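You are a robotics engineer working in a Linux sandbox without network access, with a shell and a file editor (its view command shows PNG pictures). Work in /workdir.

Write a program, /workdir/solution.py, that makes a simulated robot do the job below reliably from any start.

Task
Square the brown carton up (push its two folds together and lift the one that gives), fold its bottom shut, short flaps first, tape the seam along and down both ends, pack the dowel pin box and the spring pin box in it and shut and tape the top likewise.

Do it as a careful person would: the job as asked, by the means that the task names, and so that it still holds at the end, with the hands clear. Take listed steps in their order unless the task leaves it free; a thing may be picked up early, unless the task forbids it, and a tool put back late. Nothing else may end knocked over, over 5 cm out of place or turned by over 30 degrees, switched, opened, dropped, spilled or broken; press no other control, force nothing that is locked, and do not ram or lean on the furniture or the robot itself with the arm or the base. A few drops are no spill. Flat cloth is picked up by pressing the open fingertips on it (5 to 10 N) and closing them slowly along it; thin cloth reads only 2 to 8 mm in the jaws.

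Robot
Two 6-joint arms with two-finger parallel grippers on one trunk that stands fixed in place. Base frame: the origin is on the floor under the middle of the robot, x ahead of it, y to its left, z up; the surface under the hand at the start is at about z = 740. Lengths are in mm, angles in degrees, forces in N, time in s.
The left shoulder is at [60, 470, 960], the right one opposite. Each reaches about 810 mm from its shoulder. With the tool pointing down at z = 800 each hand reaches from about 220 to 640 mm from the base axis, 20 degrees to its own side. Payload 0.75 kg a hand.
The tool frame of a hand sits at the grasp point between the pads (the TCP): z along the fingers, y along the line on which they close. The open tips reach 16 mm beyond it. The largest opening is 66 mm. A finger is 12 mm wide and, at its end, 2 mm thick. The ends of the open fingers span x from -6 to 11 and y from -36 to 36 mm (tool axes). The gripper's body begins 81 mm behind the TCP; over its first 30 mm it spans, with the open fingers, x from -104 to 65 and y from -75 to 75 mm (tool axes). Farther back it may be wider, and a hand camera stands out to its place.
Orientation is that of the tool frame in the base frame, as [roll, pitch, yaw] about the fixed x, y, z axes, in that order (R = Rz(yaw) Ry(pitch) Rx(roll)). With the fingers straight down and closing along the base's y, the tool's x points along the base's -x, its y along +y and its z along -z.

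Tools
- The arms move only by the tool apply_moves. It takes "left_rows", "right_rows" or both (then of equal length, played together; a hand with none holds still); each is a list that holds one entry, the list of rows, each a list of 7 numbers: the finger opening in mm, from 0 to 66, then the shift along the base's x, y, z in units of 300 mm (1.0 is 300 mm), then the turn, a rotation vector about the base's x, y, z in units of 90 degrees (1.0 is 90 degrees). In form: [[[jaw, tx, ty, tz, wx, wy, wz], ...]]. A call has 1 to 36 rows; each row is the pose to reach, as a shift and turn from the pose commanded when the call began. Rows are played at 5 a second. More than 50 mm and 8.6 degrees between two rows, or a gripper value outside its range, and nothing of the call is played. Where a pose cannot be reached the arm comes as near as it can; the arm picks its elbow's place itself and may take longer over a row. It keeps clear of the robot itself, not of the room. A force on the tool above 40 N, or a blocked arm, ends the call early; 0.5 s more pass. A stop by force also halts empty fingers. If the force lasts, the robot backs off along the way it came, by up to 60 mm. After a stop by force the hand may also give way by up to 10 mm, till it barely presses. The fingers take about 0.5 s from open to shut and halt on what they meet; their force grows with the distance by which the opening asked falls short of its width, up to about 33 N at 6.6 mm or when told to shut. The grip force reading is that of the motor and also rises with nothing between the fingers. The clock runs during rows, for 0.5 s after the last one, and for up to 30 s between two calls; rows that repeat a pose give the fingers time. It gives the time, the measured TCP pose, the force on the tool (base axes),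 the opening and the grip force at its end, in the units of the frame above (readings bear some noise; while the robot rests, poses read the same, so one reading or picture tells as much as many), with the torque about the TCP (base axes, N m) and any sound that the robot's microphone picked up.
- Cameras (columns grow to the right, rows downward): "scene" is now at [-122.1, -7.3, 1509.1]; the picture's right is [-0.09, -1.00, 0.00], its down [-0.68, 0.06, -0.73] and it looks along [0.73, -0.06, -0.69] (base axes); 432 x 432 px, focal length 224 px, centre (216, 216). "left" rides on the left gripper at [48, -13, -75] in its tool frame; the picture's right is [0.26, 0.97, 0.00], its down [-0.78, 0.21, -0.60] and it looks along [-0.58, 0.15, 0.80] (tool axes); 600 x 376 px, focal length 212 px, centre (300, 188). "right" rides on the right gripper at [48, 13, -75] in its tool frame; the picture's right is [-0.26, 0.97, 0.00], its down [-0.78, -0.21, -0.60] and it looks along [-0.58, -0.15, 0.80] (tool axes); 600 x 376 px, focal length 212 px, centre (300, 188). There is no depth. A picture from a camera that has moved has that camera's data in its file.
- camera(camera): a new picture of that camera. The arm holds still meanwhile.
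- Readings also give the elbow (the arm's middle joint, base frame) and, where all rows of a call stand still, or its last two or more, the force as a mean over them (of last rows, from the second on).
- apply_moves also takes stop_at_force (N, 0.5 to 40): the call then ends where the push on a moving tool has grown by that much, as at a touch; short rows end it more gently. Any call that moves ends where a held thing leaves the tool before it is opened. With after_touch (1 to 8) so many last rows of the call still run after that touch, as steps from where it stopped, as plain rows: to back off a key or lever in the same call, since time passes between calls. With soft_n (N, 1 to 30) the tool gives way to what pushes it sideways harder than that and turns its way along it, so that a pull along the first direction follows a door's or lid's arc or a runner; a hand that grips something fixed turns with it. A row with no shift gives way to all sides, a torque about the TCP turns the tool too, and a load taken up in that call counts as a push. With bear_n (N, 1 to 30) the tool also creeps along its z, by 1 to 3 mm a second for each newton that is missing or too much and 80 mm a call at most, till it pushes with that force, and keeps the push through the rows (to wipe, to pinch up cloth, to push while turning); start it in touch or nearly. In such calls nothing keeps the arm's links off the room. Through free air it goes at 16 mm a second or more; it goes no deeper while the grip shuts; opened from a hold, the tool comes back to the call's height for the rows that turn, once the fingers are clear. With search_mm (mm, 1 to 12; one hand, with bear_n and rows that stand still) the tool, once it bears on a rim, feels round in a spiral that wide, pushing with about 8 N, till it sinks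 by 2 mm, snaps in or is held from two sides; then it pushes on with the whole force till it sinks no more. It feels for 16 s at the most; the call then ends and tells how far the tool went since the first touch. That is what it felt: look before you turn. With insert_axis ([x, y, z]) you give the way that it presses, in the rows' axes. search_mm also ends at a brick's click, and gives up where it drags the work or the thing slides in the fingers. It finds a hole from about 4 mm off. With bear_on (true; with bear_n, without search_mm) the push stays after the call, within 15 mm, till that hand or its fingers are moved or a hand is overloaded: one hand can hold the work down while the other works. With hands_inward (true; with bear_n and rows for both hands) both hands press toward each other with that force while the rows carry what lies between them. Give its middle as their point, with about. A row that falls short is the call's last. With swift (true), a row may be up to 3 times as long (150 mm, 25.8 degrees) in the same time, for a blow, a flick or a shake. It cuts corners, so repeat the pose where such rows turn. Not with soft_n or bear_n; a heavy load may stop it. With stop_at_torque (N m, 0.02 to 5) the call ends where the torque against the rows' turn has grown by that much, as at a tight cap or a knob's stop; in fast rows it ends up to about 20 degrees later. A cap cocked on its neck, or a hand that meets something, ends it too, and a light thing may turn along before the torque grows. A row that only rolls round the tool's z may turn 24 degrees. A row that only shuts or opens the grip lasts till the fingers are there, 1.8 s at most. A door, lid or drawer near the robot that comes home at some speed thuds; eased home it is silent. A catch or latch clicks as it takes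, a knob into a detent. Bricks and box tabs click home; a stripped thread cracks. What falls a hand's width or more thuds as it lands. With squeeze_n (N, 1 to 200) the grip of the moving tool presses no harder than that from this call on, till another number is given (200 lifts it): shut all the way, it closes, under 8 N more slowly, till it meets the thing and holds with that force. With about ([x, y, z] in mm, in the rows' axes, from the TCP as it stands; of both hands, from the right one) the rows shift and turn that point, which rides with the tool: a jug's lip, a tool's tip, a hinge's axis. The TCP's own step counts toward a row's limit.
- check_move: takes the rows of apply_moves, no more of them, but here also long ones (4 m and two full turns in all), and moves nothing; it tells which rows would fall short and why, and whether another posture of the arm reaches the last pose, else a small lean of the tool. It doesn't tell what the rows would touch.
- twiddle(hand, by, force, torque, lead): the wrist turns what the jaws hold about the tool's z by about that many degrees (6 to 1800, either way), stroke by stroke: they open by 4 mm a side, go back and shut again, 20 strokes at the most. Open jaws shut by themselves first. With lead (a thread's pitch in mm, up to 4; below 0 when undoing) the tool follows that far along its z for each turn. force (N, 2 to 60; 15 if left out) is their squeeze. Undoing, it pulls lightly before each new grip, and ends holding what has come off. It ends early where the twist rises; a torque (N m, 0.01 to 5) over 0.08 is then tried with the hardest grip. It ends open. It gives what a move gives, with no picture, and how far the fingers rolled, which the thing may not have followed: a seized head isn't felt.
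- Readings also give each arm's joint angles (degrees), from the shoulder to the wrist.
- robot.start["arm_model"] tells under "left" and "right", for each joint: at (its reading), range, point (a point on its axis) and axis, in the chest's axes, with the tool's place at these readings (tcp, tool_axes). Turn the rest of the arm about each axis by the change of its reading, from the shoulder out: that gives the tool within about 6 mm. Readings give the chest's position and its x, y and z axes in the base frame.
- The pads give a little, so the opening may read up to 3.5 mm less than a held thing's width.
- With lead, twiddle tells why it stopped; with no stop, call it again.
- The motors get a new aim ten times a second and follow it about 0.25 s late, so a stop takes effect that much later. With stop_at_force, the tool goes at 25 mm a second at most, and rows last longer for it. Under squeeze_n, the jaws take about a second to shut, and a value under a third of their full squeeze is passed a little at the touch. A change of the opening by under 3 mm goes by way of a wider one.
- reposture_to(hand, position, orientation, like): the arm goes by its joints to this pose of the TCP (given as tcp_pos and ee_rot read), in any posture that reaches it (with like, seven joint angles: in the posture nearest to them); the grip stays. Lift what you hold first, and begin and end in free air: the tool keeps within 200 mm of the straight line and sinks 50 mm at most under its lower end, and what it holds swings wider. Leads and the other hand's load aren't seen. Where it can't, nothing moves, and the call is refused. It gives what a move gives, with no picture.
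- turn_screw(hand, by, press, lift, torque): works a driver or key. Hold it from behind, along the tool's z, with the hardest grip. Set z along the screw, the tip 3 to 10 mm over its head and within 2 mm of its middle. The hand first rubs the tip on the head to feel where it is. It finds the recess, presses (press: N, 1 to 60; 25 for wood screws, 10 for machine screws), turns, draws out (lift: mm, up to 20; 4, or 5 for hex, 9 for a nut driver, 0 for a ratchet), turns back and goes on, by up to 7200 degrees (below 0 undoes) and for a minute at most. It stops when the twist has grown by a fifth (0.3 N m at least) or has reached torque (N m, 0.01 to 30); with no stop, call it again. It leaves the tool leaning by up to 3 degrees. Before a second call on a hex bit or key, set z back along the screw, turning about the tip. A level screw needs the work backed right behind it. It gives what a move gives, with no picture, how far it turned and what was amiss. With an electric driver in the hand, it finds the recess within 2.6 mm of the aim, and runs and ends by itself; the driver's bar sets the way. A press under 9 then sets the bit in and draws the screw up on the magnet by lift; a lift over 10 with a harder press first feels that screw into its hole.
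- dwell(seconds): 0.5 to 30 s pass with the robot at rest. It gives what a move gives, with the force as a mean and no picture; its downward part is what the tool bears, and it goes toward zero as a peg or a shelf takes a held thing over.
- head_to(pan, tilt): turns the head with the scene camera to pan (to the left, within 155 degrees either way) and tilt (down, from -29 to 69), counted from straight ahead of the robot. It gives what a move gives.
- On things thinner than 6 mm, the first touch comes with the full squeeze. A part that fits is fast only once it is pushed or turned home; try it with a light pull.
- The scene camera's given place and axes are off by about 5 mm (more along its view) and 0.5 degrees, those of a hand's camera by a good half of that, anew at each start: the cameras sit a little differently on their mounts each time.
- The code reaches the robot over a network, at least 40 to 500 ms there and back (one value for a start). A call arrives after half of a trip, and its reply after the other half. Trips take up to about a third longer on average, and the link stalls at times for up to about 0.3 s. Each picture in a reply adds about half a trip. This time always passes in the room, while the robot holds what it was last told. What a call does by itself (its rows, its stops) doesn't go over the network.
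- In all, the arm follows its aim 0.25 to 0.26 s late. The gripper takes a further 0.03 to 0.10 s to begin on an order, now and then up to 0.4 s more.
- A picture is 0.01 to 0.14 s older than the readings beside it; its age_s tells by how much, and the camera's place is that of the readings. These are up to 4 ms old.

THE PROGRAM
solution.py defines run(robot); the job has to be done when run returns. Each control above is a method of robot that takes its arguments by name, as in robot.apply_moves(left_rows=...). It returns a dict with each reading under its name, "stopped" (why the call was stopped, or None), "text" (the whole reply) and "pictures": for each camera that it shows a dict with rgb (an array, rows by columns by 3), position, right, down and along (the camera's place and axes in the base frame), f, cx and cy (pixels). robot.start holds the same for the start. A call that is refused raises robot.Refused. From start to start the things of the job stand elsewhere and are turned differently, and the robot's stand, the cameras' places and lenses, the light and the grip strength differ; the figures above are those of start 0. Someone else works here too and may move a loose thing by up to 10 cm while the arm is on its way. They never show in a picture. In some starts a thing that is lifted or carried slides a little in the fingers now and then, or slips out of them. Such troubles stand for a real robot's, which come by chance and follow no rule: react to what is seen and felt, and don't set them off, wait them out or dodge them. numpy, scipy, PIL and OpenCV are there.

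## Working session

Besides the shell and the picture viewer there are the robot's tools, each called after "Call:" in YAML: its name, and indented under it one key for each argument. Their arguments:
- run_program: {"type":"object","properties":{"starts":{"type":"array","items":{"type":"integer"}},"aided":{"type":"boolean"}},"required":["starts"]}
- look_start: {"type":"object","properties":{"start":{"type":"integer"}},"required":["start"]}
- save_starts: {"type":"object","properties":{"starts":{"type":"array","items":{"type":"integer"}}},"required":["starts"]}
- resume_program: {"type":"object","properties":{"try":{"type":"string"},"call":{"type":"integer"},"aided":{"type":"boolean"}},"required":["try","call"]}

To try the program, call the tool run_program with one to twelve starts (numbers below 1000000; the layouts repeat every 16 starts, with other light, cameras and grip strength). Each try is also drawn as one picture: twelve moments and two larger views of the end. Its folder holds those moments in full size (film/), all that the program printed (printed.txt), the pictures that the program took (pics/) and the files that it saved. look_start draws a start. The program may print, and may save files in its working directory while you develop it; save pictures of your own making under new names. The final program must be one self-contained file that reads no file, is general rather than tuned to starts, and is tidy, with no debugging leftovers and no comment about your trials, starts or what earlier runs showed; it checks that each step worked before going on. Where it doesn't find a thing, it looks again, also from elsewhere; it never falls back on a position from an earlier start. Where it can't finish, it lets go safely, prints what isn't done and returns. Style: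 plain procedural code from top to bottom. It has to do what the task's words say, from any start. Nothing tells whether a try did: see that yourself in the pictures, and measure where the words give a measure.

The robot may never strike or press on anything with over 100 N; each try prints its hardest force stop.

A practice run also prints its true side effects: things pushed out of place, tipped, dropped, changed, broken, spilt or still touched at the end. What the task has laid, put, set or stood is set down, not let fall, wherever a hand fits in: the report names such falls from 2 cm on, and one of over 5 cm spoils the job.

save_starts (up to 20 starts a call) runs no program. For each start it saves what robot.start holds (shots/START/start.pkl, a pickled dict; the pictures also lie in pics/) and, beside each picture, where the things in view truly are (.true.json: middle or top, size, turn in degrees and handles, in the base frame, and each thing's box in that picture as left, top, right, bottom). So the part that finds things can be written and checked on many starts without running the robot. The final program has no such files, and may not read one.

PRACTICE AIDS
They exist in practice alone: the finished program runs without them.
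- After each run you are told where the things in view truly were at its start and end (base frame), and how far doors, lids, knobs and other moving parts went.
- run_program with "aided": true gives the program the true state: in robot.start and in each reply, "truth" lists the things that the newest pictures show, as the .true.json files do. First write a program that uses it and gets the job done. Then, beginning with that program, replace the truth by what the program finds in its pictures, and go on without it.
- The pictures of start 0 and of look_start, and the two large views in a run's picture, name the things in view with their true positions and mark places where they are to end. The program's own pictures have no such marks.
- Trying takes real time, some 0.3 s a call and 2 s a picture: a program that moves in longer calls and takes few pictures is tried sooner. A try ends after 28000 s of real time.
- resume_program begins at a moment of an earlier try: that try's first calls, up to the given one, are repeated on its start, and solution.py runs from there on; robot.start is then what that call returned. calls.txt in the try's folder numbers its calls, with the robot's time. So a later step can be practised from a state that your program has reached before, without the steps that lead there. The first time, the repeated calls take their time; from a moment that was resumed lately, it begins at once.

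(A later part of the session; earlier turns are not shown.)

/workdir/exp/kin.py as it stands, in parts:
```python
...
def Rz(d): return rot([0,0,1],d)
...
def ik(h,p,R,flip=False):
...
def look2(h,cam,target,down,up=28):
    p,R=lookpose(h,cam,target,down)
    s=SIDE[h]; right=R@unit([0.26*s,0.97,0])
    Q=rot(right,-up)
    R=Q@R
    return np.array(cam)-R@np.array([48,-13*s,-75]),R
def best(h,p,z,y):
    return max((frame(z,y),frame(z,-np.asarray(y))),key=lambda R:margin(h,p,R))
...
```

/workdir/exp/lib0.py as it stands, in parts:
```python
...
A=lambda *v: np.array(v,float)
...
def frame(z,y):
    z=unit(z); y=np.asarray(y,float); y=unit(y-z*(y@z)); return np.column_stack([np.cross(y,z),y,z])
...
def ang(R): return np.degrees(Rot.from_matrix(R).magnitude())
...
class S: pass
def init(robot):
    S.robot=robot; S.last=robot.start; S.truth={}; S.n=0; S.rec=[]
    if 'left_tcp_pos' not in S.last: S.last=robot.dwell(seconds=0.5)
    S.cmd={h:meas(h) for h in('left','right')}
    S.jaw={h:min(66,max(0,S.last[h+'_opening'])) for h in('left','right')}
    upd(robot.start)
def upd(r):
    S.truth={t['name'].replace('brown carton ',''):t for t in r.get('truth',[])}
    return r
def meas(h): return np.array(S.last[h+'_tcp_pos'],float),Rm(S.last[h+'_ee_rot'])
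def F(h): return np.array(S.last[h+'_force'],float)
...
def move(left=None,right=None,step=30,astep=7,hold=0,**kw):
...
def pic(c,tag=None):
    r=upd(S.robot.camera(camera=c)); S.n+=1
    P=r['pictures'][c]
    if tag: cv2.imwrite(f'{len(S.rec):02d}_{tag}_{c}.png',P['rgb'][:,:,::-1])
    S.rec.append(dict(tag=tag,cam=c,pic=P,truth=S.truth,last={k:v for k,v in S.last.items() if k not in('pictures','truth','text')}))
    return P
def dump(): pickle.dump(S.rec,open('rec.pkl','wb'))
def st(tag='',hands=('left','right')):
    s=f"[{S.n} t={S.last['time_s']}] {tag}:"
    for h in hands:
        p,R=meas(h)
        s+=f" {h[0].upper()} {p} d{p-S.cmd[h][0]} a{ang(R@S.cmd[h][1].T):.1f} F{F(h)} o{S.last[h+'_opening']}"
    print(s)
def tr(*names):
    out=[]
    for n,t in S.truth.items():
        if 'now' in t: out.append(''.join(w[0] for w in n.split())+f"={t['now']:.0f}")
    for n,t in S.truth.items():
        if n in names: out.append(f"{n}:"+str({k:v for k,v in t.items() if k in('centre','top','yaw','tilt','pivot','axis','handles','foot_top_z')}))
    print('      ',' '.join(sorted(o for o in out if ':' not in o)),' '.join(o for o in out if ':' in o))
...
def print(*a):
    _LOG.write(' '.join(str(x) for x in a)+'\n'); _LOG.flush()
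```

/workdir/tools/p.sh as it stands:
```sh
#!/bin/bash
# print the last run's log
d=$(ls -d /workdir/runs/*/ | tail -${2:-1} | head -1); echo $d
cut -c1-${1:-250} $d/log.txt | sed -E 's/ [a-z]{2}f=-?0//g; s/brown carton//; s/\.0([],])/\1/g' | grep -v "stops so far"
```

View /workdir/view/a.png

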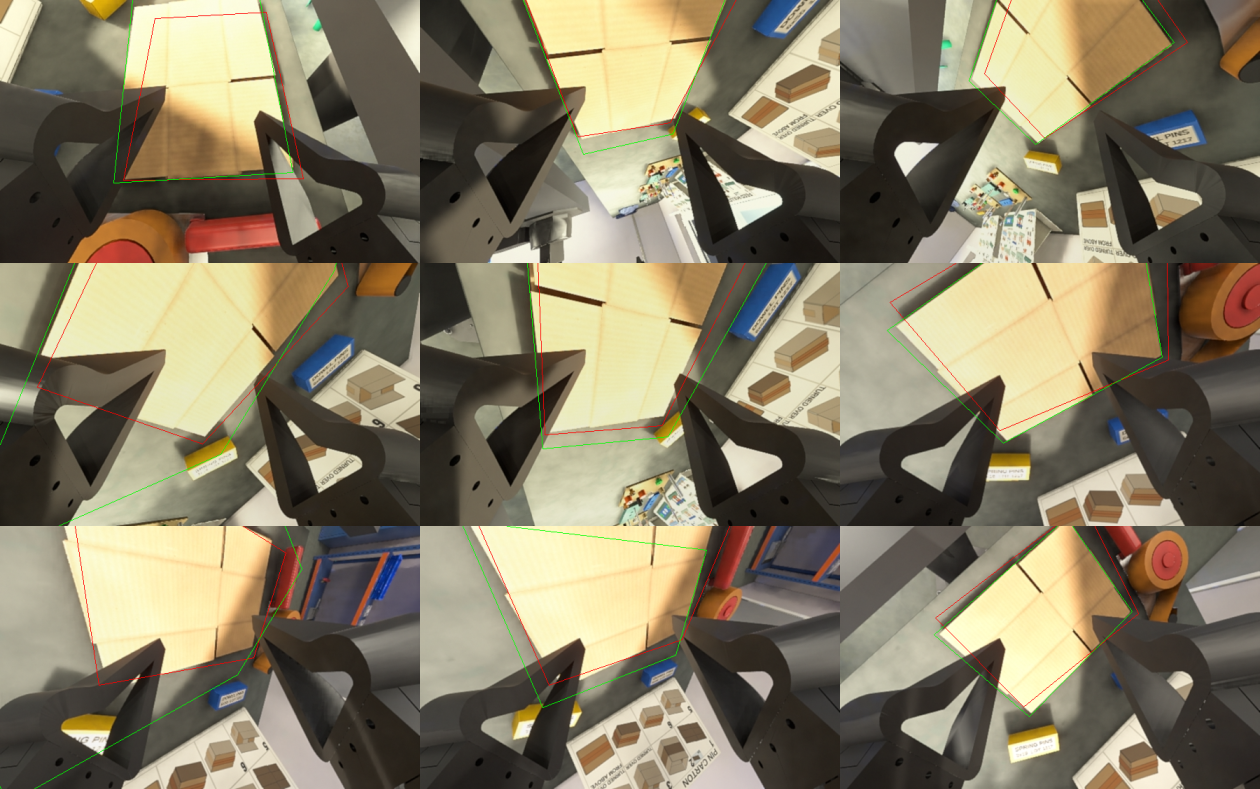

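```bash
cd /workdir
cat > exp/e2.py <<'E'
def run(robot):
    init(robot)
    upd(robot.head_to(pan=0,tilt=55)); S.n+=1
    t=S.truth['inside']; th=t['yaw']+90
    u=Rz(th)@X; v=Rz(th)@Y
    fw=A(*t['top'][:2],740)+45*u
    lf=fw+100*v; cr=fw-100*v; rf=fw-240*v
    RL=best('left',lf,-Z,u)
    RR=best('right',rf,-Z+1.3*v,v)
    tipL=lambda p: p-16*RL[:,2]
    tipR=lambda p: p-16*RR[:,2]
    move((tipL(lf+25*v+60*Z),RL,60),(tipR(rf-25*v+60*Z),RR,0))
    pl=tipL(lf+25*v-7*Z); pr=tipR(rf-25*v-7*Z)
    move((pl,),(pr,),step=15); st('low')
    move((pl-20*v,),(pr+22*v,),step=5); st('in'); tr('brown carton')
    for d in (8,16,22,28):
        move((pl-(20+d*.6)*v,),(pr+(22+d*1.3)*v,),step=4); st(f'push{d}');  tr('brown carton')
    pic('left','a');pic('right','a');pic('scene','a')
    for z in (15,25,35,50,65):
        move(None,(pr+(55+z*z/280)*v+z*Z,),step=5); st(f'up{z}');  tr('brown carton')
    pic('left','b');pic('right','b');pic('scene','b')
    dump()
E
cat exp/lib0.py exp/kin.py exp/e2.py > solution.py
```

```text
(no output)
```

Call:
run_program:
  starts: [0]
  aided: true

```text
start 0: the program ran to its end; ended at 24 s after 19 calls; force stops 5, the hardest at 44 N; side effects: pin carton is still touched; pin carton back is still touched; pin carton left is still touched; picture: runs/008_start0/film.png
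truly, at the start (base frame, mm): dowel pin box middle [597.0, 88.0, 757.0], turned 96.0 degrees; brown carton inside top [357.0, -32.0, 813.0], turned -101.0 degrees; spring pin box middle [580.0, -133.0, 757.0], turned 153.0 degrees; brown carton back wall middle [374.0, -177.0, 751.0], turned to 178.0 degrees (shut 90.0, open 0.0); brown carton back top flap middle [459.0, -194.0, 751.0], turned to 0.0 degrees (shut 90.0, open 0.0); brown carton back bottom flap middle [289.0, -161.0, 751.0], turned to 0.0 degrees (shut 90.0, open 0.0); red tape gun middle [415.0, 239.0, 769.0], turned 2.0 degrees; brown carton left bottom flap middle [326.0, 5.0, 748.0], turned to 0.0 degrees (shut 90.0, open 0.0); brown carton left wall middle [407.0, -10.0, 748.0], turned to 2.0 degrees (shut 90.0, open 0.0); brown carton front bottom flap middle [316.0, -24.0, 742.0], turned to 0.0 degrees (shut 90.0, open 0.0); brown carton front top flap middle [486.0, -56.0, 742.0], turned to 0.0 degrees (shut 90.0, open 0.0); brown carton left top flap middle [487.0, -26.0, 748.0], turned to 0.0 degrees (shut 90.0, open 0.0)
truly, at the end (base frame, mm): brown carton middle [421.0, -11.0, 753.0], turned -103.0 degrees; dowel pin box middle [597.0, 88.0, 757.0], turned 96.0 degrees; brown carton inside top [380.0, 7.0, 824.0], turned -103.0 degrees; spring pin box middle [580.0, -133.0, 757.0], turned 153.0 degrees; brown carton left wall middle [428.0, 18.0, 756.0], turned to 2.0 degrees (shut 90.0, open 0.0); brown carton right wall middle [382.0, -176.0, 774.0], turned to 2.0 degrees (shut 90.0, open 0.0); brown carton left top flap middle [509.0, -1.0, 756.0], turned to 0.0 degrees (shut 90.0, open 0.0); brown carton left bottom flap middle [348.0, 37.0, 756.0], turned to 0.0 degrees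 (shut 90.0, open 0.0); brown carton back wall middle [389.0, -146.0, 777.0], turned to 178.0 degrees (shut 90.0, open 0.0); brown carton right bottom flap middle [302.0, -156.0, 774.0], turned to 0.0 degrees (shut 90.0, open 0.0); brown carton front bottom flap middle [337.0, 9.0, 753.0], turned to 0.1 degrees (shut 90.0, open 0.0); brown carton back top flap middle [473.0, -166.0, 777.0], turned to 0.0 degrees (shut 90.0, open 0.0); brown carton back bottom flap middle [305.0, -126.0, 777.0], turned to 0.0 degrees (shut 90.0, open 0.0); red tape gun middle [415.0, 239.0, 769.0], turned 2.0 degrees; thumb nut middle [622.0, -536.0, 756.0], turned 90.0 degrees; carton leaflet middle [843.0, 77.0, 873.0], turned -79.0 degrees
truly, parts that move: brown carton back wall turns from 90 (shut) to 0 (open) degrees: 178 at the start, 178 to 178 on the way, 178 at the end; brown carton back top flap turns from 90 (shut) to 0 (open) degrees: 0 at the start, 0 to 0 on the way, 0 at the end; brown carton back bottom flap turns from 90 (shut) to 0 (open) degrees: 0 at the start, 0 to 0 on the way, 0 at the end; brown carton left bottom flap turns from 90 (shut) to 0 (open) degrees: 0 at the start, 0 to 0 on the way, 0 at the end; brown carton left wall turns from 90 (shut) to 0 (open) degrees: 2 at the start, 2 to 2 on the way, 2 at the end; brown carton front bottom flap turns from 90 (shut) to 0 (open) degrees: 0 at the start, 0 to 0.1 on the way, 0.1 at the end; brown carton front top flap turns from 90 (shut) to 0 (open) degrees: 0 at the start, 0 to 0 on the way, 0 at the end; brown carton left top flap turns from 90 (shut) to 0 (open) degrees: 0 at the start, 0 to 0 on the way, 0 at the end
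```

```bash
cd /workdir; cat > tools/p.sh <<'E'
#!/bin/bash
d=$(ls -d /workdir/runs/*/ | tail -${2:-1} | head -1); echo $d
cut -c1-${1:-400} $d/log.txt | sed -E 's/ [a-z]{2}f=-?0//g; s/brown carton//; s/\.0([],])/\1/g; s/  +/ /g; s/\[ /[/g' | tr -d "'" | grep -v "stops so far"
E
tools/p.sh
```

```text
/workdir/runs/008_start0/
[3 t=6.6] low: L [424.4 83.6 756.7] d[-0.6 1.5 7.7] a1.6 F[2. -1.6 8.8] o59.9 R [344.2 -314.8 756.1] d[-4. -1.6 13.3] a1.3 F[-12.1 -3.7 29. ] o0.0
 STOP stopped in row 3 (right hand): the force on the tool passed its limit at 40 N (the readings are from after the stop); the commanded pose is now the measured one
[4 t=7.8] in: L [425. 82.3 756.8] d[0. 0. 0.] a0.0 F[8.5 -9.9 4.2] o59.4 R [347.3 -315. 756. ] d[0. 0. 0.] a0.0 F[0.9 -0.5 5.2] o0.0
 bw=178 lw=2 
 STOP stopped in row 6 (right hand): the force on the tool passed its limit at 40 N (the readings are from after the stop); the commanded pose is now the measured one
[5 t=9.7] push8: L [422.7 71.5 758.6] d[0. 0. 0.] a0.0 F[6.9 -8.8 -1.2] o59.9 R [352.7 -308.3 756.3] d[0. 0. 0.] a0.0 F[1.6 -0.6 4. ] o0.0
 bw=178 lw=2 
 STOP stopped in row 7 (right hand): the force on the tool passed its limit at 42 N (the readings are from after the stop); the commanded pose is now the measured one
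[6 t=11.6] push16: L [424.1 65.5 759.3] d[0. 0. 0.] a0.0 F[-1.6 2.3 0.3] o59.9 R [357.5 -298.5 756.5] d[0. 0. 0.] a0.0 F[1.5 -2.3 2.6] o0.0
 bw=178 lw=2 
 STOP stopped in row 7 (right hand): the force on the tool passed its limit at 44 N (the readings are from after the stop); the commanded pose is now the measured one
[7 t=13.6] push22: L [430.6 69.5 759.4] d[0. 0. 0.] a0.0 F[-0.8 2.1 0.6] o60.0 R [362.6 -293.7 756.6] d[0. 0. 0.] a0.0 F[1.1 -3.6 2.2] o0.0
 bw=178 lw=2 
 STOP stopped in row 6 (right hand): the force on the tool passed its limit at 42 N (the readings are from after the stop); the commanded pose is now the measured one
[8 t=15.5] push28: L [434.9 73.8 759.6] d[0. 0. 0.] a0.0 F[5.3 -3.1 3.3] o59.9 R [368.3 -290.5 756.6] d[0. 0. 0.] a0.0 F[0.9 0.6 3.4] o0.0
 bw=178 lw=2 
[12 t=18.2] up15: L [446.7 87. 760.1] d[11.8 13.2 0.5] a1.2 F[10.4 4.6 6.7] o60.1 R [368.3 -275.4 756.7] d[9.5 -17. -1.1] a3.5 F[1.6 -24.6 1.9] o0.0
 bw=178 lw=2 rw=2 :{centre: [420, -18, 742], yaw: -102, tilt: 0, foot_top_z: [740, 743]}
[13 t=19.5] up25: L [447.6 88.3 760. ] d[12.7 14.5 0.4] a1.5 F[9.6 6.2 6.3] o60.1 R [363.5 -272.4 757.5] d[4.4 -15.4 -10.3] a3.1 F[2.3 -17.6 -12. ] o0.0
 bw=178 lw=2 rw=2 :{centre: [419, -16, 742], yaw: -103, tilt: 0, foot_top_z: [740, 744]}
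[14 t=20.8] up35: L [447.7 89. 759.9] d[12.8 15.2 0.3] a1.5 F[10.1 6. 4.9] o60.1 R [363.2 -271.2 766.4] d[3.7 -16.3 -11.4] a3.2 F[3.2 -19.3 -11.9] o0.0
 bw=178 lw=2 rw=2 :{centre: [419, -16, 744], yaw: -103, tilt: 1, foot_top_z: [740, 749]}
[15 t=22.2] up50: L [448.6 90.4 760.1] d[13.7 16.6 0.5] a1.5 F[9.8 7.8 4.6] o60.1 R [364.4 -269.1 780.6] d[4. -18.7 -12.2] a3.4 F[2.7 -20.8 -10.6] o0.0
 bw=178 lw=2 rw=2 :{centre: [420, -15, 748], yaw: -103, tilt: 4, foot_top_z: [740, 757]}
[16 t=23.7] up65: L [450.1 93.1 760. ] d[15.2 19.3 0.4] a1.8 F[8.5 10.7 5.6] o60.2 R [366.7 -264.8 796. ] d[5.1 -20.4 -11.8] a3.8 F[-0.5 -25.2 -7.4] o0.0
 bw=178 lw=2 rw=2 :{centre: [421, -12, 753], yaw: -103, tilt: 6, foot_top_z: [740, 766]}
```

```bash
cd /workdir; cat >> exp/kin.py <<'E'
def settle(left=None,right=None,n=3,tol=0.8,gain=0.9):
    for _ in range(n):
        g={h:np.array(w)-meas(h)[0] for h,w in (('left',left),('right',right)) if w is not None}
        g={h:(S.cmd[h][0]+gain*e,) for h,e in g.items() if np.linalg.norm(e)>tol}
        if not g: break
        move(**g,step=5)
def floor(hands,most=40):
    z={}
    for k in range(most//3):
        todo=[h for h in hands if h not in z]
        if not todo: break
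        b={h:meas(h)[0][2] for h in todo}
        move(**{h:(S.cmd[h][0]-3*Z,) for h in todo},step=3)
        for h in todo:
            if k>0 and b[h]-meas(h)[0][2]<1.0: z[h]=meas(h)[0][2]
    return z
E
cat > exp/e2.py <<'E'
def run(robot):
    init(robot)
    upd(robot.head_to(pan=0,tilt=55)); S.n+=1
    first=True
    for hl,hr in ((1,5),(1,7),(2,3.5),(3,6)):
        t=S.truth['inside']; th=t['yaw']+90
        u=Rz(th)@X; v=Rz(th)@Y
        fw=A(*t['top'][:2],740)+45*u
        lf=fw+100*v; cr=fw-100*v; rf=fw-240*v
        RL=best('left',lf,-Z-1.0*v,v)
        RR=best('right',rf,-Z+1.0*v,v)
        tipL=lambda p: p-16*RL[:,2]
        tipR=lambda p: p-16*RR[:,2]
        if first:
            move((tipL(lf+15*v+60*Z),RL,0),(tipR(rf-15*v+60*Z),RR,0))
            move((tipL(lf+15*v+8*Z),),(tipR(rf-15*v+8*Z),),step=15); st('low')
            z=floor(['left','right']); st('floor'); print(z); first=False
        pl=tipL(lf+10*v); pl[2]=z['left']+hl; pr=tipR(rf-10*v); pr[2]=z['right']+hr
        move((pl+6*Z,),(pr+6*Z,),step=8)
        settle(pl+1*v,pr-1*v); settle(pl-5*v,pr+5*v); st(f'== {hl} {hr}')
        cl,cr=S.cmd['left'][0],S.cmd['right'][0]
        for d in (12,22,30):
            ok=move((cl-d*v,),(cr+d*v,),step=4); st(f'push{d}');  tr('brown carton')
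            if not ok: break
        pic('left','a');pic('right','a')
        for zz in (15,30):
            move(None,(cr+30*v+zz*Z,),step=5); st(f'up{zz}');  tr('brown carton')
        if S.truth['left wall']['now']>3: break
        move(None,(cr+30*v,),step=5)
        move((cl+15*v+3*Z,),(cr-15*v+3*Z,),step=8)
    pic('left','b');pic('right','b');pic('scene','b')
    dump()
E
cat exp/lib0.py exp/kin.py exp/e2.py > solution.py
```

```text
(no output)
```

Call:
run_program:
  starts: [0]
  aided: true

```text
start 0: the program ran to its end; ended at 83 s after 76 calls; force stops 0; side effects: none; picture: runs/009_start0/film.png
truly, at the start (base frame, mm): dowel pin box middle [597.0, 88.0, 757.0], turned 96.0 degrees; brown carton inside top [357.0, -32.0, 813.0], turned -101.0 degrees; spring pin box middle [580.0, -133.0, 757.0], turned 153.0 degrees; brown carton back wall middle [374.0, -177.0, 751.0], turned to 178.0 degrees (shut 90.0, open 0.0); brown carton back top flap middle [459.0, -194.0, 751.0], turned to 0.0 degrees (shut 90.0, open 0.0); brown carton back bottom flap middle [289.0, -161.0, 751.0], turned to 0.0 degrees (shut 90.0, open 0.0); red tape gun middle [415.0, 239.0, 769.0], turned 2.0 degrees; brown carton left bottom flap middle [326.0, 5.0, 748.0], turned to 0.0 degrees (shut 90.0, open 0.0); brown carton left wall middle [407.0, -10.0, 748.0], turned to 2.0 degrees (shut 90.0, open 0.0); brown carton front bottom flap middle [316.0, -24.0, 742.0], turned to 0.0 degrees (shut 90.0, open 0.0); brown carton front top flap middle [486.0, -56.0, 742.0], turned to 0.0 degrees (shut 90.0, open 0.0); brown carton left top flap middle [487.0, -26.0, 748.0], turned to 0.0 degrees (shut 90.0, open 0.0)
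truly, at the end (base frame, mm): brown carton middle [429.0, 84.0, 742.0], turned -105.0 degrees; dowel pin box middle [597.0, 88.0, 757.0], turned 96.0 degrees; brown carton inside top [385.0, 95.0, 813.0], turned -105.0 degrees; spring pin box middle [580.0, -133.0, 757.0], turned 153.0 degrees; brown carton left wall middle [436.0, 113.0, 748.0], turned to 2.0 degrees (shut 90.0, open 0.0); brown carton left top flap middle [516.0, 92.0, 748.0], turned to 0.0 degrees (shut 90.0, open 0.0); brown carton right wall middle [385.0, -81.0, 744.0], turned to 2.0 degrees (shut 90.0, open 0.0); brown carton front top flap middle [512.0, 62.0, 742.0], turned to -0.0 degrees (shut 90.0, open 0.0); brown carton left bottom flap middle [357.0, 134.0, 748.0], turned to 0.0 degrees (shut 90.0, open 0.0); brown carton right bottom flap middle [305.0, -59.0, 744.0], turned to 0.0 degrees (shut 90.0, open 0.0); brown carton front bottom flap middle [345.0, 106.0, 742.0], turned to 0.0 degrees (shut 90.0, open 0.0); red tape gun middle [425.0, 315.0, 769.0], turned 23.0 degrees; brown carton back wall middle [393.0, -51.0, 751.0], turned to 178.0 degrees (shut 90.0, open 0.0); brown carton back bottom flap middle [309.0, -29.0, 751.0], turned to 0.0 degrees (shut 90.0, open 0.0); brown carton back top flap middle [476.0, -74.0, 751.0], turned to 0.0 degrees (shut 90.0, open 0.0); bronze bush middle [502.0, -536.0, 757.0], turned 90.0 degrees
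truly, parts that move: brown carton back wall turns from 90 (shut) to 0 (open) degrees: 178 at the start, 178 to 178 on the way, 178 at the end; brown carton back top flap turns from 90 (shut) to 0 (open) degrees: 0 at the start, 0 to 0 on the way, 0 at the end; brown carton back bottom flap turns from 90 (shut) to 0 (open) degrees: 0 at the start, 0 to 0 on the way, 0 at the end; brown carton left bottom flap turns from 90 (shut) to 0 (open) degrees: 0 at the start, 0 to 0 on the way, 0 at the end; brown carton left wall turns from 90 (shut) to 0 (open) degrees: 2 at the start, 2 to 2 on the way, 2 at the end; brown carton front bottom flap turns from 90 (shut) to 0 (open) degrees: 0 at the start, 0 to 0 on the way, 0 at the end; brown carton front top flap turns from 90 (shut) to 0 (open) degrees: 0 at the start, 0 to 0 on the way, -0 at the end; brown carton left top flap turns from 90 (shut) to 0 (open) degrees: 0 at the start, 0 to 0 on the way, 0 at the end
```

```bash
cd /workdir; tools/p.sh | sed 's/ o[0-9.]*//g; s/, foot_top.*//'
```

```text
/workdir/runs/009_start0/
[3 t=5.4] low: L [426. 78.5 788.5] d[0.7 -4.9 29.2] a2.7 F[-14.6 8.4 29.5] R [345.3 -303.4 767.7] d[-5.1 -1.4 8.4] a0.8 F[-6.7 -1.2 6.3]
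[9 t=10.5] floor: L [426.1 72.1 789.2] d[0.8 -11.3 35.9] a3.2 F[-12.7 3.6 31.5] R [345.3 -304.1 751. ] d[-5.1 -2.1 9.7] a0.9 F[-10.3 -6.6 18.8]
{left: np.float64(789.1), right: np.float64(751.0)}
[16 t=18.1] == 1 5: L [425.1 72. 794.6] d[-2.4 2.2 0.2] a0.8 F[2.9 -0.9 1.1] R [352.3 -291. 756. ] d[-5.4 -1.1 5.5] a0.9 F[-4.5 -1.1 5.2]
[17 t=19.3] push12: L [420.1 62.3 796.7] d[-5.1 4.3 2.3] a0.7 F[-9.1 7.3 4. ] R [354.6 -279.6 755.6] d[-5.4 -1.5 5.1] a0.9 F[-7.5 -2.5 5.4]
 bw=178 lw=2 
[18 t=20.7] push22: L [419.1 53.1 796.3] d[-4.2 4.9 1.9] a0.8 F[-9.4 8. 3.2] R [356.3 -271.1 755.8] d[-5.6 -2.8 5.3] a0.8 F[-7. -3.1 4.5]
 bw=178 lw=2 
[19 t=21.7] push30: L [418.3 45. 796. ] d[-3.5 4.7 1.6] a0.8 F[-9.2 8.2 4.7] R [357.9 -263.1 756.4] d[-5.5 -2.6 5.9] a0.9 F[-6.3 -2.9 6.8]
 bw=178 lw=2 
[22 t=23.5] up15: L [418.5 44.6 796. ] d[-3.3 4.3 1.6] a0.8 F[-8.9 7.7 4. ] R [356.9 -262.7 761.7] d[-6.5 -2.2 -3.8] a1.2 F[3.8 1.8 -9.1]
 bw=178 lw=2 rw=2 :{centre: [408, -8, 742], yaw: -101, tilt: 0
[23 t=24.7] up30: L [418.7 44.4 796.1] d[-3.1 4.1 1.7] a0.8 F[-7.2 6.1 4. ] R [359.1 -261.8 777.7] d[-4.3 -1.3 -2.8] a1.2 F[7.2 1.9 -8.5]
 bw=178 lw=2 rw=2 :{centre: [408, -8, 742], yaw: -101, tilt: 0
[32 t=36.4] == 1 7: L [433.8 103.9 795.6] d[-4.6 1.9 -0.8] a0.9 F[1.1 -1.1 0.7] R [359.4 -259.5 758.1] d[-1. -1.8 6.5] a1.2 F[0.1 -0.6 3.5]
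[33 t=37.6] push12: L [432.4 95.2 798.1] d[-3.7 5. 1.7] a0.7 F[-10. 7.1 4.8] R [357. -247.8 757.1] d[-5.7 -1.9 5.5] a0.8 F[-7.1 -3.9 6.2]
 bw=178 lw=2 rw=2 :{centre: [416, 4, 742], yaw: -104, tilt: 0
[34 t=38.9] push22: L [429.9 85.1 798.2] d[-4.3 4.7 1.8] a0.6 F[-9.5 6.9 4. ] R [359.7 -239.6 756.2] d[-4.9 -3.5 4.6] a0.8 F[-6.1 -3.9 5.9]
 bw=178 lw=2 rw=2 :{centre: [418, 13, 743], yaw: -104, tilt: 1
[35 t=40] push30: L [429. 77.6 798.2] d[-3.7 5.1 1.8] a0.7 F[-9.6 7.9 3.7] R [361.5 -231. 756.3] d[-4.7 -2.7 4.7] a0.7 F[-6.5 -4.1 5.8]
 bw=178 lw=2 rw=2 :{centre: [420, 21, 743], yaw: -104, tilt: 1
[38 t=41.7] up15: L [429.6 76.6 798.4] d[-3.1 4.1 2. ] a0.8 F[-8.1 6.6 3.5] R [360.5 -231.1 761.2] d[-5.7 -2.8 -5.4] a1.5 F[2.3 -0.1 -8.2]
 bw=178 lw=2 rw=2 :{centre: [420, 21, 742], yaw: -104, tilt: 0
[39 t=43] up30: L [429.8 76.4 798.5] d[-2.9 3.9 2.1] a0.8 F[-8.2 6.1 3.9] R [362.2 -230.1 777.4] d[-4. -1.8 -4.2] a1.1 F[7.7 3.7 -8.7]
 bw=178 lw=2 rw=2 :{centre: [420, 21, 742], yaw: -104, tilt: 0
[48 t=54.3] == 2 3.5: L [448.1 133.1 790.5] d[0. 0.7 5.8] a0.9 F[3.4 -0.8 3.6] R [357.9 -227.6 753.9] d[0.4 -1.5 6.8] a1.1 F[3.8 0.5 4.5]
[49 t=55.5] push12: L [441.4 123.7 787.4] d[-3.8 2.9 2.7] a0.7 F[-8.5 5.6 4.1] R [356.4 -217.9 752.1] d[-4. -3.4 5. ] a0.6 F[-5.9 -4.9 6. ]
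 bw=178 lw=2 rw=2 :{centre: [426, 30, 742], yaw: -106, tilt: 0
[50 t=56.8] push22: L [437.3 114.2 787.2] d[-5.5 3.1 2.5] a0.7 F[-9. 5.8 4.8] R [357.9 -207.9 752.7] d[-4.9 -3.1 5.6] a0.7 F[-6. -5. 5.4]
 bw=178 lw=2 rw=2 :{centre: [429, 39, 742], yaw: -107, tilt: 0
[51 t=57.8] push30: L [435.5 106.8 787.4] d[-5.3 3.5 2.7] a0.7 F[-10.2 6. 5.5] R [360.2 -200.4 752.8] d[-4.6 -3.4 5.7] a0.6 F[-6.6 -5.4 5.6]
 bw=178 lw=2 rw=2 :{centre: [429, 48, 742], yaw: -106, tilt: 0
[54 t=59.6] up15: L [436. 106.4 787.5] d[-4.8 3.1 2.8] a0.7 F[-7.9 4.9 4.1] R [358.8 -200.8 755.3] d[-6. -3.8 -6.8] a1.3 F[4.7 1.4 -8.4]
 bw=178 lw=2 rw=2 :{centre: [429, 48, 742], yaw: -106, tilt: 0
[55 t=60.8] up30: L [436.3 106.3 787.3] d[-4.5 3. 2.6] a0.7 F[-8.1 4.9 4. ] R [360.9 -199.8 771.7] d[-3.9 -2.8 -5.4] a1.1 F[6.2 3. -9.3]
 bw=178 lw=2 rw=2 :{centre: [429, 49, 742], yaw: -106, tilt: 0
[64 t=72.1] == 3 6: L [462.8 158.7 795. ] d[-5. 2. -2.6] a1.2 F[0.7 0.5 1.1] R [358.9 -197.8 757.2] d[-2.3 -4.5 5.2] a0.9 F[-1.7 -3.2 5.6]
[65 t=73.3] push12: L [458.5 149.5 795. ] d[-6. 4.3 -2.6] a1.0 F[-8.5 4.5 3.5] R [360.9 -186.2 756.9] d[-3.6 -4.5 4.9] a0.7 F[-7.1 -5.6 5.8]
 bw=178 lw=2 rw=2 :{centre: [428, 64, 743], yaw: -106, tilt: 1
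[66 t=74.6] push22: L [455.8 139.7 795.9] d[-5.9 4.2 -1.7] a0.8 F[-6.9 4.8 2.5] R [362.9 -176.1 756.2] d[-4.3 -4. 4.2] a0.6 F[-6.6 -5. 5.6]
 bw=178 lw=2 rw=2 :{centre: [427, 74, 743], yaw: -105, tilt: 1
[67 t=75.7] push30: L [455.2 132.1 797.8] d[-4.3 4.3 0.2] a0.7 F[-9.7 5.3 3.2] R [365.2 -167.5 756.1] d[-4.2 -3.1 4.1] a0.8 F[-6.9 -5. 6.3]
 bw=178 lw=2 rw=2 :{centre: [428, 83, 743], yaw: -105, tilt: 1
[70 t=77.4] up15: L [455.7 131.7 798. ] d[-3.8 3.9 0.4] a0.7 F[-8.2 4.6 4.1] R [363.6 -167.9 758.6] d[-5.8 -3.5 -8.4] a1.3 F[5.5 2.4 -8.8]
 bw=178 lw=2 rw=2 :{centre: [429, 84, 742], yaw: -105, tilt: 0
[71 t=78.7] up30: L [455.9 131.4 798.1] d[-3.6 3.6 0.5] a0.7 F[-7.8 3.5 3.4] R [364.9 -167.5 774.8] d[-4.5 -3.1 -7.2] a1.1 F[7.2 4.9 -10. ]
 bw=178 lw=2 rw=2 :{centre: [429, 84, 742], yaw: -105, tilt: 0
```

```bash
cd /workdir
python3 - <<'E'
s=open('exp/lib0.py').read()
s=s.replace("""s+=f" {h[0].upper()} {p} d{p-S.cmd[h][0]} a{ang(R@S.cmd[h][1].T):.1f} F{F(h)} o{S.last[h+'_opening']}\"""","""s+=f" {h[0].upper()} {I(p)} d{I(p-S.cmd[h][0])} F{I(F(h))}"+(f" o{S.last[h+'_opening']}" if abs(S.last[h+'_opening']-S.jaw[h])>1 else '')""")
s=s.replace("def st(","def I(v): return '('+','.join(str(int(round(x))) for x in v)+')'\ndef st(")
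s=s.replace("""s=f"[{S.n} t={S.last['time_s']}] {tag}:\"""","""s=f"[{S.n}] {tag}:\"""")
s=s.replace("""out.append(f"{n}:"+str({k:v for k,v in t.items() if k in('centre','top','yaw','tilt','pivot','axis','handles','foot_top_z')}))""","""out.append(f"{n[-6:]}:"+I(t.get('centre',t.get('top')))+''.join(f" {k}{t[k]:.0f}" for k in('yaw','tilt') if k in t)+(f" ax{np.round(t['axis'],2).tolist()}" if 'axis' in t else ''))""")
open('exp/lib0.py','w').write(s)
s=open('exp/e2.py').read()
s=s.replace("""    first=True
""","""    first=True
    t=S.truth['inside']; th=t['yaw']+90
    u=Rz(th)@X; v=Rz(th)@Y
    c=A(*t['top'][:2],740)+45*u-70*v
    R=best('right',c,-Z,v)
    move(None,(c+70*Z,R,66)); move(None,(c+40*Z,),step=15); z=floor(['right']); st('press',['right'])
    move(None,(A(360,-220,S.cmd['right'][0][2]),Rz(-th)@R),step=10,astep=3); st('slid',['right']); tr('inside')
    move(None,(S.cmd['right'][0]+60*Z,)); pic('scene'); tr('inside')
""").replace("(1,5),(1,7),(2,3.5),(3,6)","(1,5),(1,7),(2,3.5)").replace("for d in (12,22,30)","for d in (22,30)").replace("for zz in (15,30)","for zz in (30,)")
open('exp/e2.py','w').write(s)
E
cat exp/lib0.py exp/kin.py exp/e2.py > solution.py
```

```text
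(no output)
```

Call:
run_program:
  starts: [0]
  aided: true

```text
start 0: the program ran to its end; ended at 35 s after 33 calls; force stops 1, the hardest at 40 N; side effects: pin carton is still touched; pin carton right is still touched; pin carton back is still touched; picture: runs/010_start0/film.png
truly, at the start (base frame, mm): dowel pin box middle [597.0, 88.0, 757.0], turned 96.0 degrees; brown carton inside top [357.0, -32.0, 813.0], turned -101.0 degrees; spring pin box middle [580.0, -133.0, 757.0], turned 153.0 degrees; brown carton back wall middle [374.0, -177.0, 751.0], turned to 178.0 degrees (shut 90.0, open 0.0); brown carton back top flap middle [459.0, -194.0, 751.0], turned to 0.0 degrees (shut 90.0, open 0.0); brown carton back bottom flap middle [289.0, -161.0, 751.0], turned to 0.0 degrees (shut 90.0, open 0.0); red tape gun middle [415.0, 239.0, 769.0], turned 2.0 degrees; brown carton left bottom flap middle [326.0, 5.0, 748.0], turned to 0.0 degrees (shut 90.0, open 0.0); brown carton left wall middle [407.0, -10.0, 748.0], turned to 2.0 degrees (shut 90.0, open 0.0); brown carton front bottom flap middle [316.0, -24.0, 742.0], turned to 0.0 degrees (shut 90.0, open 0.0); brown carton front top flap middle [486.0, -56.0, 742.0], turned to 0.0 degrees (shut 90.0, open 0.0); brown carton left top flap middle [487.0, -26.0, 748.0], turned to 0.0 degrees (shut 90.0, open 0.0)
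truly, at the end (base frame, mm): brown carton middle [379.0, -131.0, 743.0], turned -97.0 degrees; dowel pin box middle [597.0, 88.0, 757.0], turned 96.0 degrees; brown carton inside top [335.0, -127.0, 815.0], turned -97.0 degrees; spring pin box middle [580.0, -133.0, 757.0], turned 153.0 degrees; brown carton left wall middle [383.0, -101.0, 758.0], turned to 8.5 degrees (shut 90.0, open 0.0); brown carton right wall middle [360.0, -300.0, 751.0], turned to 8.5 degrees (shut 90.0, open 0.0); brown carton back wall middle [363.0, -269.0, 766.0], turned to 171.5 degrees (shut 90.0, open 0.0); brown carton left bottom flap middle [301.0, -91.0, 758.0], turned to 0.0 degrees (shut 90.0, open 0.0); brown carton left top flap middle [465.0, -110.0, 758.0], turned to 0.0 degrees (shut 90.0, open 0.0); brown carton right bottom flap middle [278.0, -290.0, 751.0], turned to 0.1 degrees (shut 90.0, open 0.0); brown carton back top flap middle [449.0, -279.0, 766.0], turned to 0.0 degrees (shut 90.0, open 0.0); brown carton front bottom flap middle [293.0, -121.0, 744.0], turned to 0.3 degrees (shut 90.0, open 0.0); brown carton back bottom flap middle [278.0, -259.0, 766.0], turned to 0.0 degrees (shut 90.0, open 0.0); bronze bush middle [502.0, -536.0, 757.0], turned 90.0 degrees; feed roller middle [502.0, -592.0, 759.0], turned 90.0 degrees; red tape gun middle [415.0, 239.0, 769.0], turned 2.0 degrees
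truly, parts that move: brown carton back wall turns from 90 (shut) to 0 (open) degrees: 178 at the start, 171.5 to 178 on the way, 171.5 at the end; brown carton back top flap turns from 90 (shut) to 0 (open) degrees: 0 at the start, 0 to 0 on the way, 0 at the end; brown carton back bottom flap turns from 90 (shut) to 0 (open) degrees: 0 at the start, 0 to 0 on the way, 0 at the end; brown carton left bottom flap turns from 90 (shut) to 0 (open) degrees: 0 at the start, 0 to 0 on the way, 0 at the end; brown carton left wall turns from 90 (shut) to 0 (open) degrees: 2 at the start, 2 to 8.5 on the way, 8.5 at the end; brown carton front bottom flap turns from 90 (shut) to 0 (open) degrees: 0 at the start, 0 to 0.3 on the way, 0.3 at the end; brown carton front top flap turns from 90 (shut) to 0 (open) degrees: 0 at the start, 0 to 0.1 on the way, 0.1 at the end; brown carton left top flap turns from 90 (shut) to 0 (open) degrees: 0 at the start, 0 to 0 on the way, 0 at the end
```

```bash
cd /workdir; tools/p.sh
```

```text
/workdir/runs/010_start0/
[8] press: R (387,-111,771) d(-1,-2,6) F(0,0,6)
[9] slid: R (360,-216,770) d(0,4,5) F(8,11,4)
 bw=178 lw=2 inside:(317,-141,813) yaw-92
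 bw=178 lw=2 inside:(315,-145,813) yaw-91
[13] low: L (356,-15,762) d(-6,4,3) F(-7,8,6) R (347,-412,765) d(-8,1,6) F(-7,1,6)
[19] floor: L (359,-18,753) d(-3,1,5) F(-8,10,10) R (351,-412,751) d(-5,0,10) F(-10,-2,20)
{left: np.float64(752.8), right: np.float64(751.3)}
[26] == 1 5: L (362,-29,753) d(-3,5,1) F(-6,9,5) R (357,-402,756) d(2,-2,8) F(4,-2,4)
 STOP stopped in row 6 (left hand): the force on the tool passed its limit at 40 N (the readings are from after the stop); the commanded pose is now the measured one
[27] push22: L (373,-35,756) d(0,0,0) F(3,-2,1) R (358,-402,754) d(0,0,0) F(-1,-3,0)
 bw=178 lw=2 
[30] up30: L (386,-23,752) d(13,12,-4) F(2,15,7) R (358,-386,772) d(3,-16,-6) F(5,-31,-5)
 bw=172 lw=8 rw=8 carton:(379,-131,743) yaw-97 tilt1
```

```bash
cd /workdir; tail -4 runs/010_start0/calls.txt; cat > exp/e2.py <<'E'
def run(robot):
    init(robot)
    v=Rz(-7)@Y; u=Rz(-7)@X
    RL=S.cmd['left'][1]; RR=S.cmd['right'][1]
    S.cmd['left']=(S.cmd['left'][0]-A(13,12,-4),RL); S.cmd['right']=(S.cmd['right'][0]-A(3,-16,-6),RR); S.jaw={'left':0,'right':0}
    cl=S.cmd['left'][0]
    lf=A(379,-131,743)+100*v+A(-3,-8,0)
    for th in (15,25,40,55,70,85,95):
        a=np.radians(th)
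        p=lf-(200+140*np.cos(a)-6)*v+(140*np.sin(a)+8)*Z
        move(None,(p-16*RR[:,2],),step=6); st(f'arc{th}'); tr('brown carton')
    pic('left','b');pic('right','b');pic('scene','b')
    move(None,(S.cmd['right'][0]-30*v,),step=6); tr('brown carton')
    move(None,(S.cmd['right'][0]-60*v,),step=10); tr('brown carton')
    S.last=upd(robot.dwell(seconds=10)); tr('brown carton')
    pic('scene','c');
    dump()
E
cat exp/lib0.py exp/kin.py exp/e2.py > solution.py
```

```text
30 34.6 s apply_moves
31 34.7 s camera
32 35.0 s camera
33 35.2 s camera
```

Call:
resume_program:
  try: "runs/010_start0"
  call: 30
  aided: true

```text
start 0: the program ran to its end; ended at 63 s after 14 calls; force stops 1, the hardest at 43 N; side effects: pin carton left is still touched; picture: runs/011_start0/film.png
truly, at the start (base frame, mm): dowel pin box middle [597.0, 88.0, 757.0], turned 96.0 degrees; brown carton inside top [357.0, -32.0, 813.0], turned -101.0 degrees; spring pin box middle [580.0, -133.0, 757.0], turned 153.0 degrees; brown carton back wall middle [374.0, -177.0, 751.0], turned to 178.0 degrees (shut 90.0, open 0.0); brown carton back top flap middle [459.0, -194.0, 751.0], turned to 0.0 degrees (shut 90.0, open 0.0); brown carton back bottom flap middle [289.0, -161.0, 751.0], turned to 0.0 degrees (shut 90.0, open 0.0); red tape gun middle [415.0, 239.0, 769.0], turned 2.0 degrees; brown carton left bottom flap middle [326.0, 5.0, 748.0], turned to 0.0 degrees (shut 90.0, open 0.0); brown carton left wall middle [407.0, -10.0, 748.0], turned to 2.0 degrees (shut 90.0, open 0.0); brown carton front bottom flap middle [316.0, -24.0, 742.0], turned to 0.0 degrees (shut 90.0, open 0.0); brown carton front top flap middle [486.0, -56.0, 742.0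], turned to 0.0 degrees (shut 90.0, open 0.0); brown carton left top flap middle [487.0, -26.0, 748.0], turned to 0.0 degrees (shut 90.0, open 0.0)
truly, at the end (base frame, mm): brown carton middle [372.0, -145.0, 742.0], turned -94.0 degrees; dowel pin box middle [597.0, 88.0, 757.0], turned 96.0 degrees; spring pin box middle [580.0, -133.0, 757.0], turned 153.0 degrees; brown carton left wall middle [376.0, -88.0, 800.0], turned to 51.4 degrees (shut 90.0, open 0.0); brown carton back wall middle [367.0, -232.0, 855.0], turned to 128.6 degrees (shut 90.0, open 0.0); brown carton right wall middle [363.0, -290.0, 797.0], turned to 51.4 degrees (shut 90.0, open 0.0); brown carton left bottom flap middle [293.0, -82.0, 800.0], turned to 0.0 degrees (shut 90.0, open 0.0); brown carton left top flap middle [458.0, -93.0, 800.0], turned to 0.0 degrees (shut 90.0, open 0.0); brown carton back bottom flap middle [280.0, -227.0, 855.0], turned to 0.0 degrees (shut 90.0, open 0.0); brown carton right bottom flap middle [281.0, -285.0, 797.0], turned to 0.0 degrees (shut 90.0, open 0.0); brown carton back top flap middle [453.0, -238.0, 855.0], turned to 0.0 degrees (shut 90.0, open 0.0); brown carton right top flap middle [445.0, -295.0, 797.0], turned to 0.2 degrees (shut 90.0, open 0.0); brown carton front bottom flap middle [286.0, -140.0, 742.0], turned to 0.2 degrees (shut 90.0, open 0.0); red tape gun middle [415.0, 239.0, 769.0], turned 2.0 degrees; feed roller middle [502.0, -592.0, 759.0], turned 90.0 degrees; kitting board middle [592.0, -592.0, 756.0], turned -90.0 degrees
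truly, parts that move: brown carton back wall turns from 90 (shut) to 0 (open) degrees: 178 at the start, 84.9 to 178 on the way, 128.6 at the end; brown carton back top flap turns from 90 (shut) to 0 (open) degrees: 0 at the start, 0 to 0 on the way, 0 at the end; brown carton back bottom flap turns from 90 (shut) to 0 (open) degrees: 0 at the start, 0 to 0 on the way, 0 at the end; brown carton left bottom flap turns from 90 (shut) to 0 (open) degrees: 0 at the start, 0 to 0 on the way, 0 at the end; brown carton left wall turns from 90 (shut) to 0 (open) degrees: 2 at the start, 2 to 95.1 on the way, 51.4 at the end; brown carton front bottom flap turns from 90 (shut) to 0 (open) degrees: 0 at the start, 0 to 0.2 on the way, 0.2 at the end; brown carton front top flap turns from 90 (shut) to 0 (open) degrees: 0 at the start, 0 to 0.5 on the way, 0.5 at the end; brown carton left top flap turns from 90 (shut) to 0 (open) degrees: 0 at the start, 0 to 0 on the way, 0 at the end
```

```bash
cd /workdir; tools/p.sh
```

```text
/workdir/runs/011_start0/
[1] arc15: L (380,-26,752) d(13,12,-4) F(2,10,5) R (350,-384,793) d(3,-7,-6) F(6,-17,-6)
 bw=163 lw=17 
[2] arc25: L (380,-26,752) d(13,12,-4) F(2,10,5) R (350,-374,819) d(3,-5,-3) F(6,-15,-2)
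 bw=152 lw=28 
[3] arc40: L (380,-26,752) d(13,12,-4) F(1,10,4) R (351,-351,851) d(1,-1,-2) F(-3,-13,2)
 bw=136 lw=44 
[4] arc55: L (380,-26,752) d(13,12,-4) F(1,10,5) R (353,-323,875) d(-1,0,-2) F(-2,-8,-1)
 bw=120 lw=60 
[5] arc70: L (380,-26,752) d(13,12,-4) F(1,9,3) R (353,-290,891) d(-4,1,-3) F(-1,-6,1)
 bw=105 lw=75 
[6] arc85: L (380,-27,753) d(13,11,-3) F(1,8,4) R (357,-251,901) d(-5,4,-1) F(-8,-6,2)
 bw=89 lw=91 
[7] arc95: L (373,-32,753) d(6,7,-3) F(-1,4,3) R (360,-228,902) d(-5,3,0) F(-10,-5,2)
 bw=85 lw=95 
 bw=129 lw=51 rw=51 carton:(372,-145,742) yaw-94 tilt0
 bw=129 lw=51 rw=51 carton:(372,-145,742) yaw-94 tilt0
 bw=129 lw=51 rw=51 carton:(372,-145,742) yaw-94 tilt0
```

```bash
cd /workdir
cat > exp/e4.py <<'E'
def gunR(t,al):
    a=np.radians(al); gx=-(np.cos(a)*t+np.sin(a)*Z); gy=-np.sin(a)*t+np.cos(a)*Z
    return np.column_stack([gx,gy,np.cross(gx,gy)])
def run(robot):
    init(robot)
    upd(robot.head_to(pan=20,tilt=55)); S.n+=1
    g=S.truth['red tape gun']; G=Rz(g['yaw']-2); H=np.array(g['handles'][0],float)
    be=np.radians(30); Tg=frame([np.sin(be),0,-np.cos(be)],Y); pg=A(42,0,-7)
    R=G@Tg; p=H+G@pg
    pr,RR=look2('right',[400,-60,900],[400,200,790],[0,0,1],15); print(ik('right',pr,RR))
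    move((p-70*R[:,2],R,55),([380,-150,950],)); settle(p-30*R[:,2],n=1); settle(p); st('at',['left']); pic('left','at')
    move((None,None,0),hold=4); st('grip',['left']); print(S.last['left_grip_force']); tr('red tape gun')
    move((p+120*Z,),step=12); st('lift',['left']); tr('red tape gun'); pic('left','lift')
    roller=A(233,-26,0)-pg
    def pose(c,t,al):
        Gm=gunR(t,al); return c-Gm@roller,Gm@Tg
    t=Rz(20)@X; c=A(310,150,753)
    for d,al in ((0,60),(150,60),(150,125)): print(ik('left',*pose(c+d*t,t,al)))
    move(pose(c+100*Z,t,60),(pr,RR),step=20,astep=5); st('turned',['left']); tr('red tape gun'); print(S.truth.get('red tape gun'))
    pic('left','turn'); pic('right','turn'); pic('scene','turn')
    for z in (30,15,5,-5,-15):
        move(pose(c+z*Z,t,60),step=8); st(f'z{z}',['left']); tr('red tape gun')
    pic('right','down')
    for d in (30,80,130):
        move(pose(c+d*t-15*Z,t,60),step=8); st(f'd{d}',['left']); tr('red tape gun'); pic('right','pull')
    pic('left','pull'); pic('scene','pull')
    dump()
E
cat exp/lib0.py exp/kin.py exp/e4.py > solution.py
```

```text
(no output)
```

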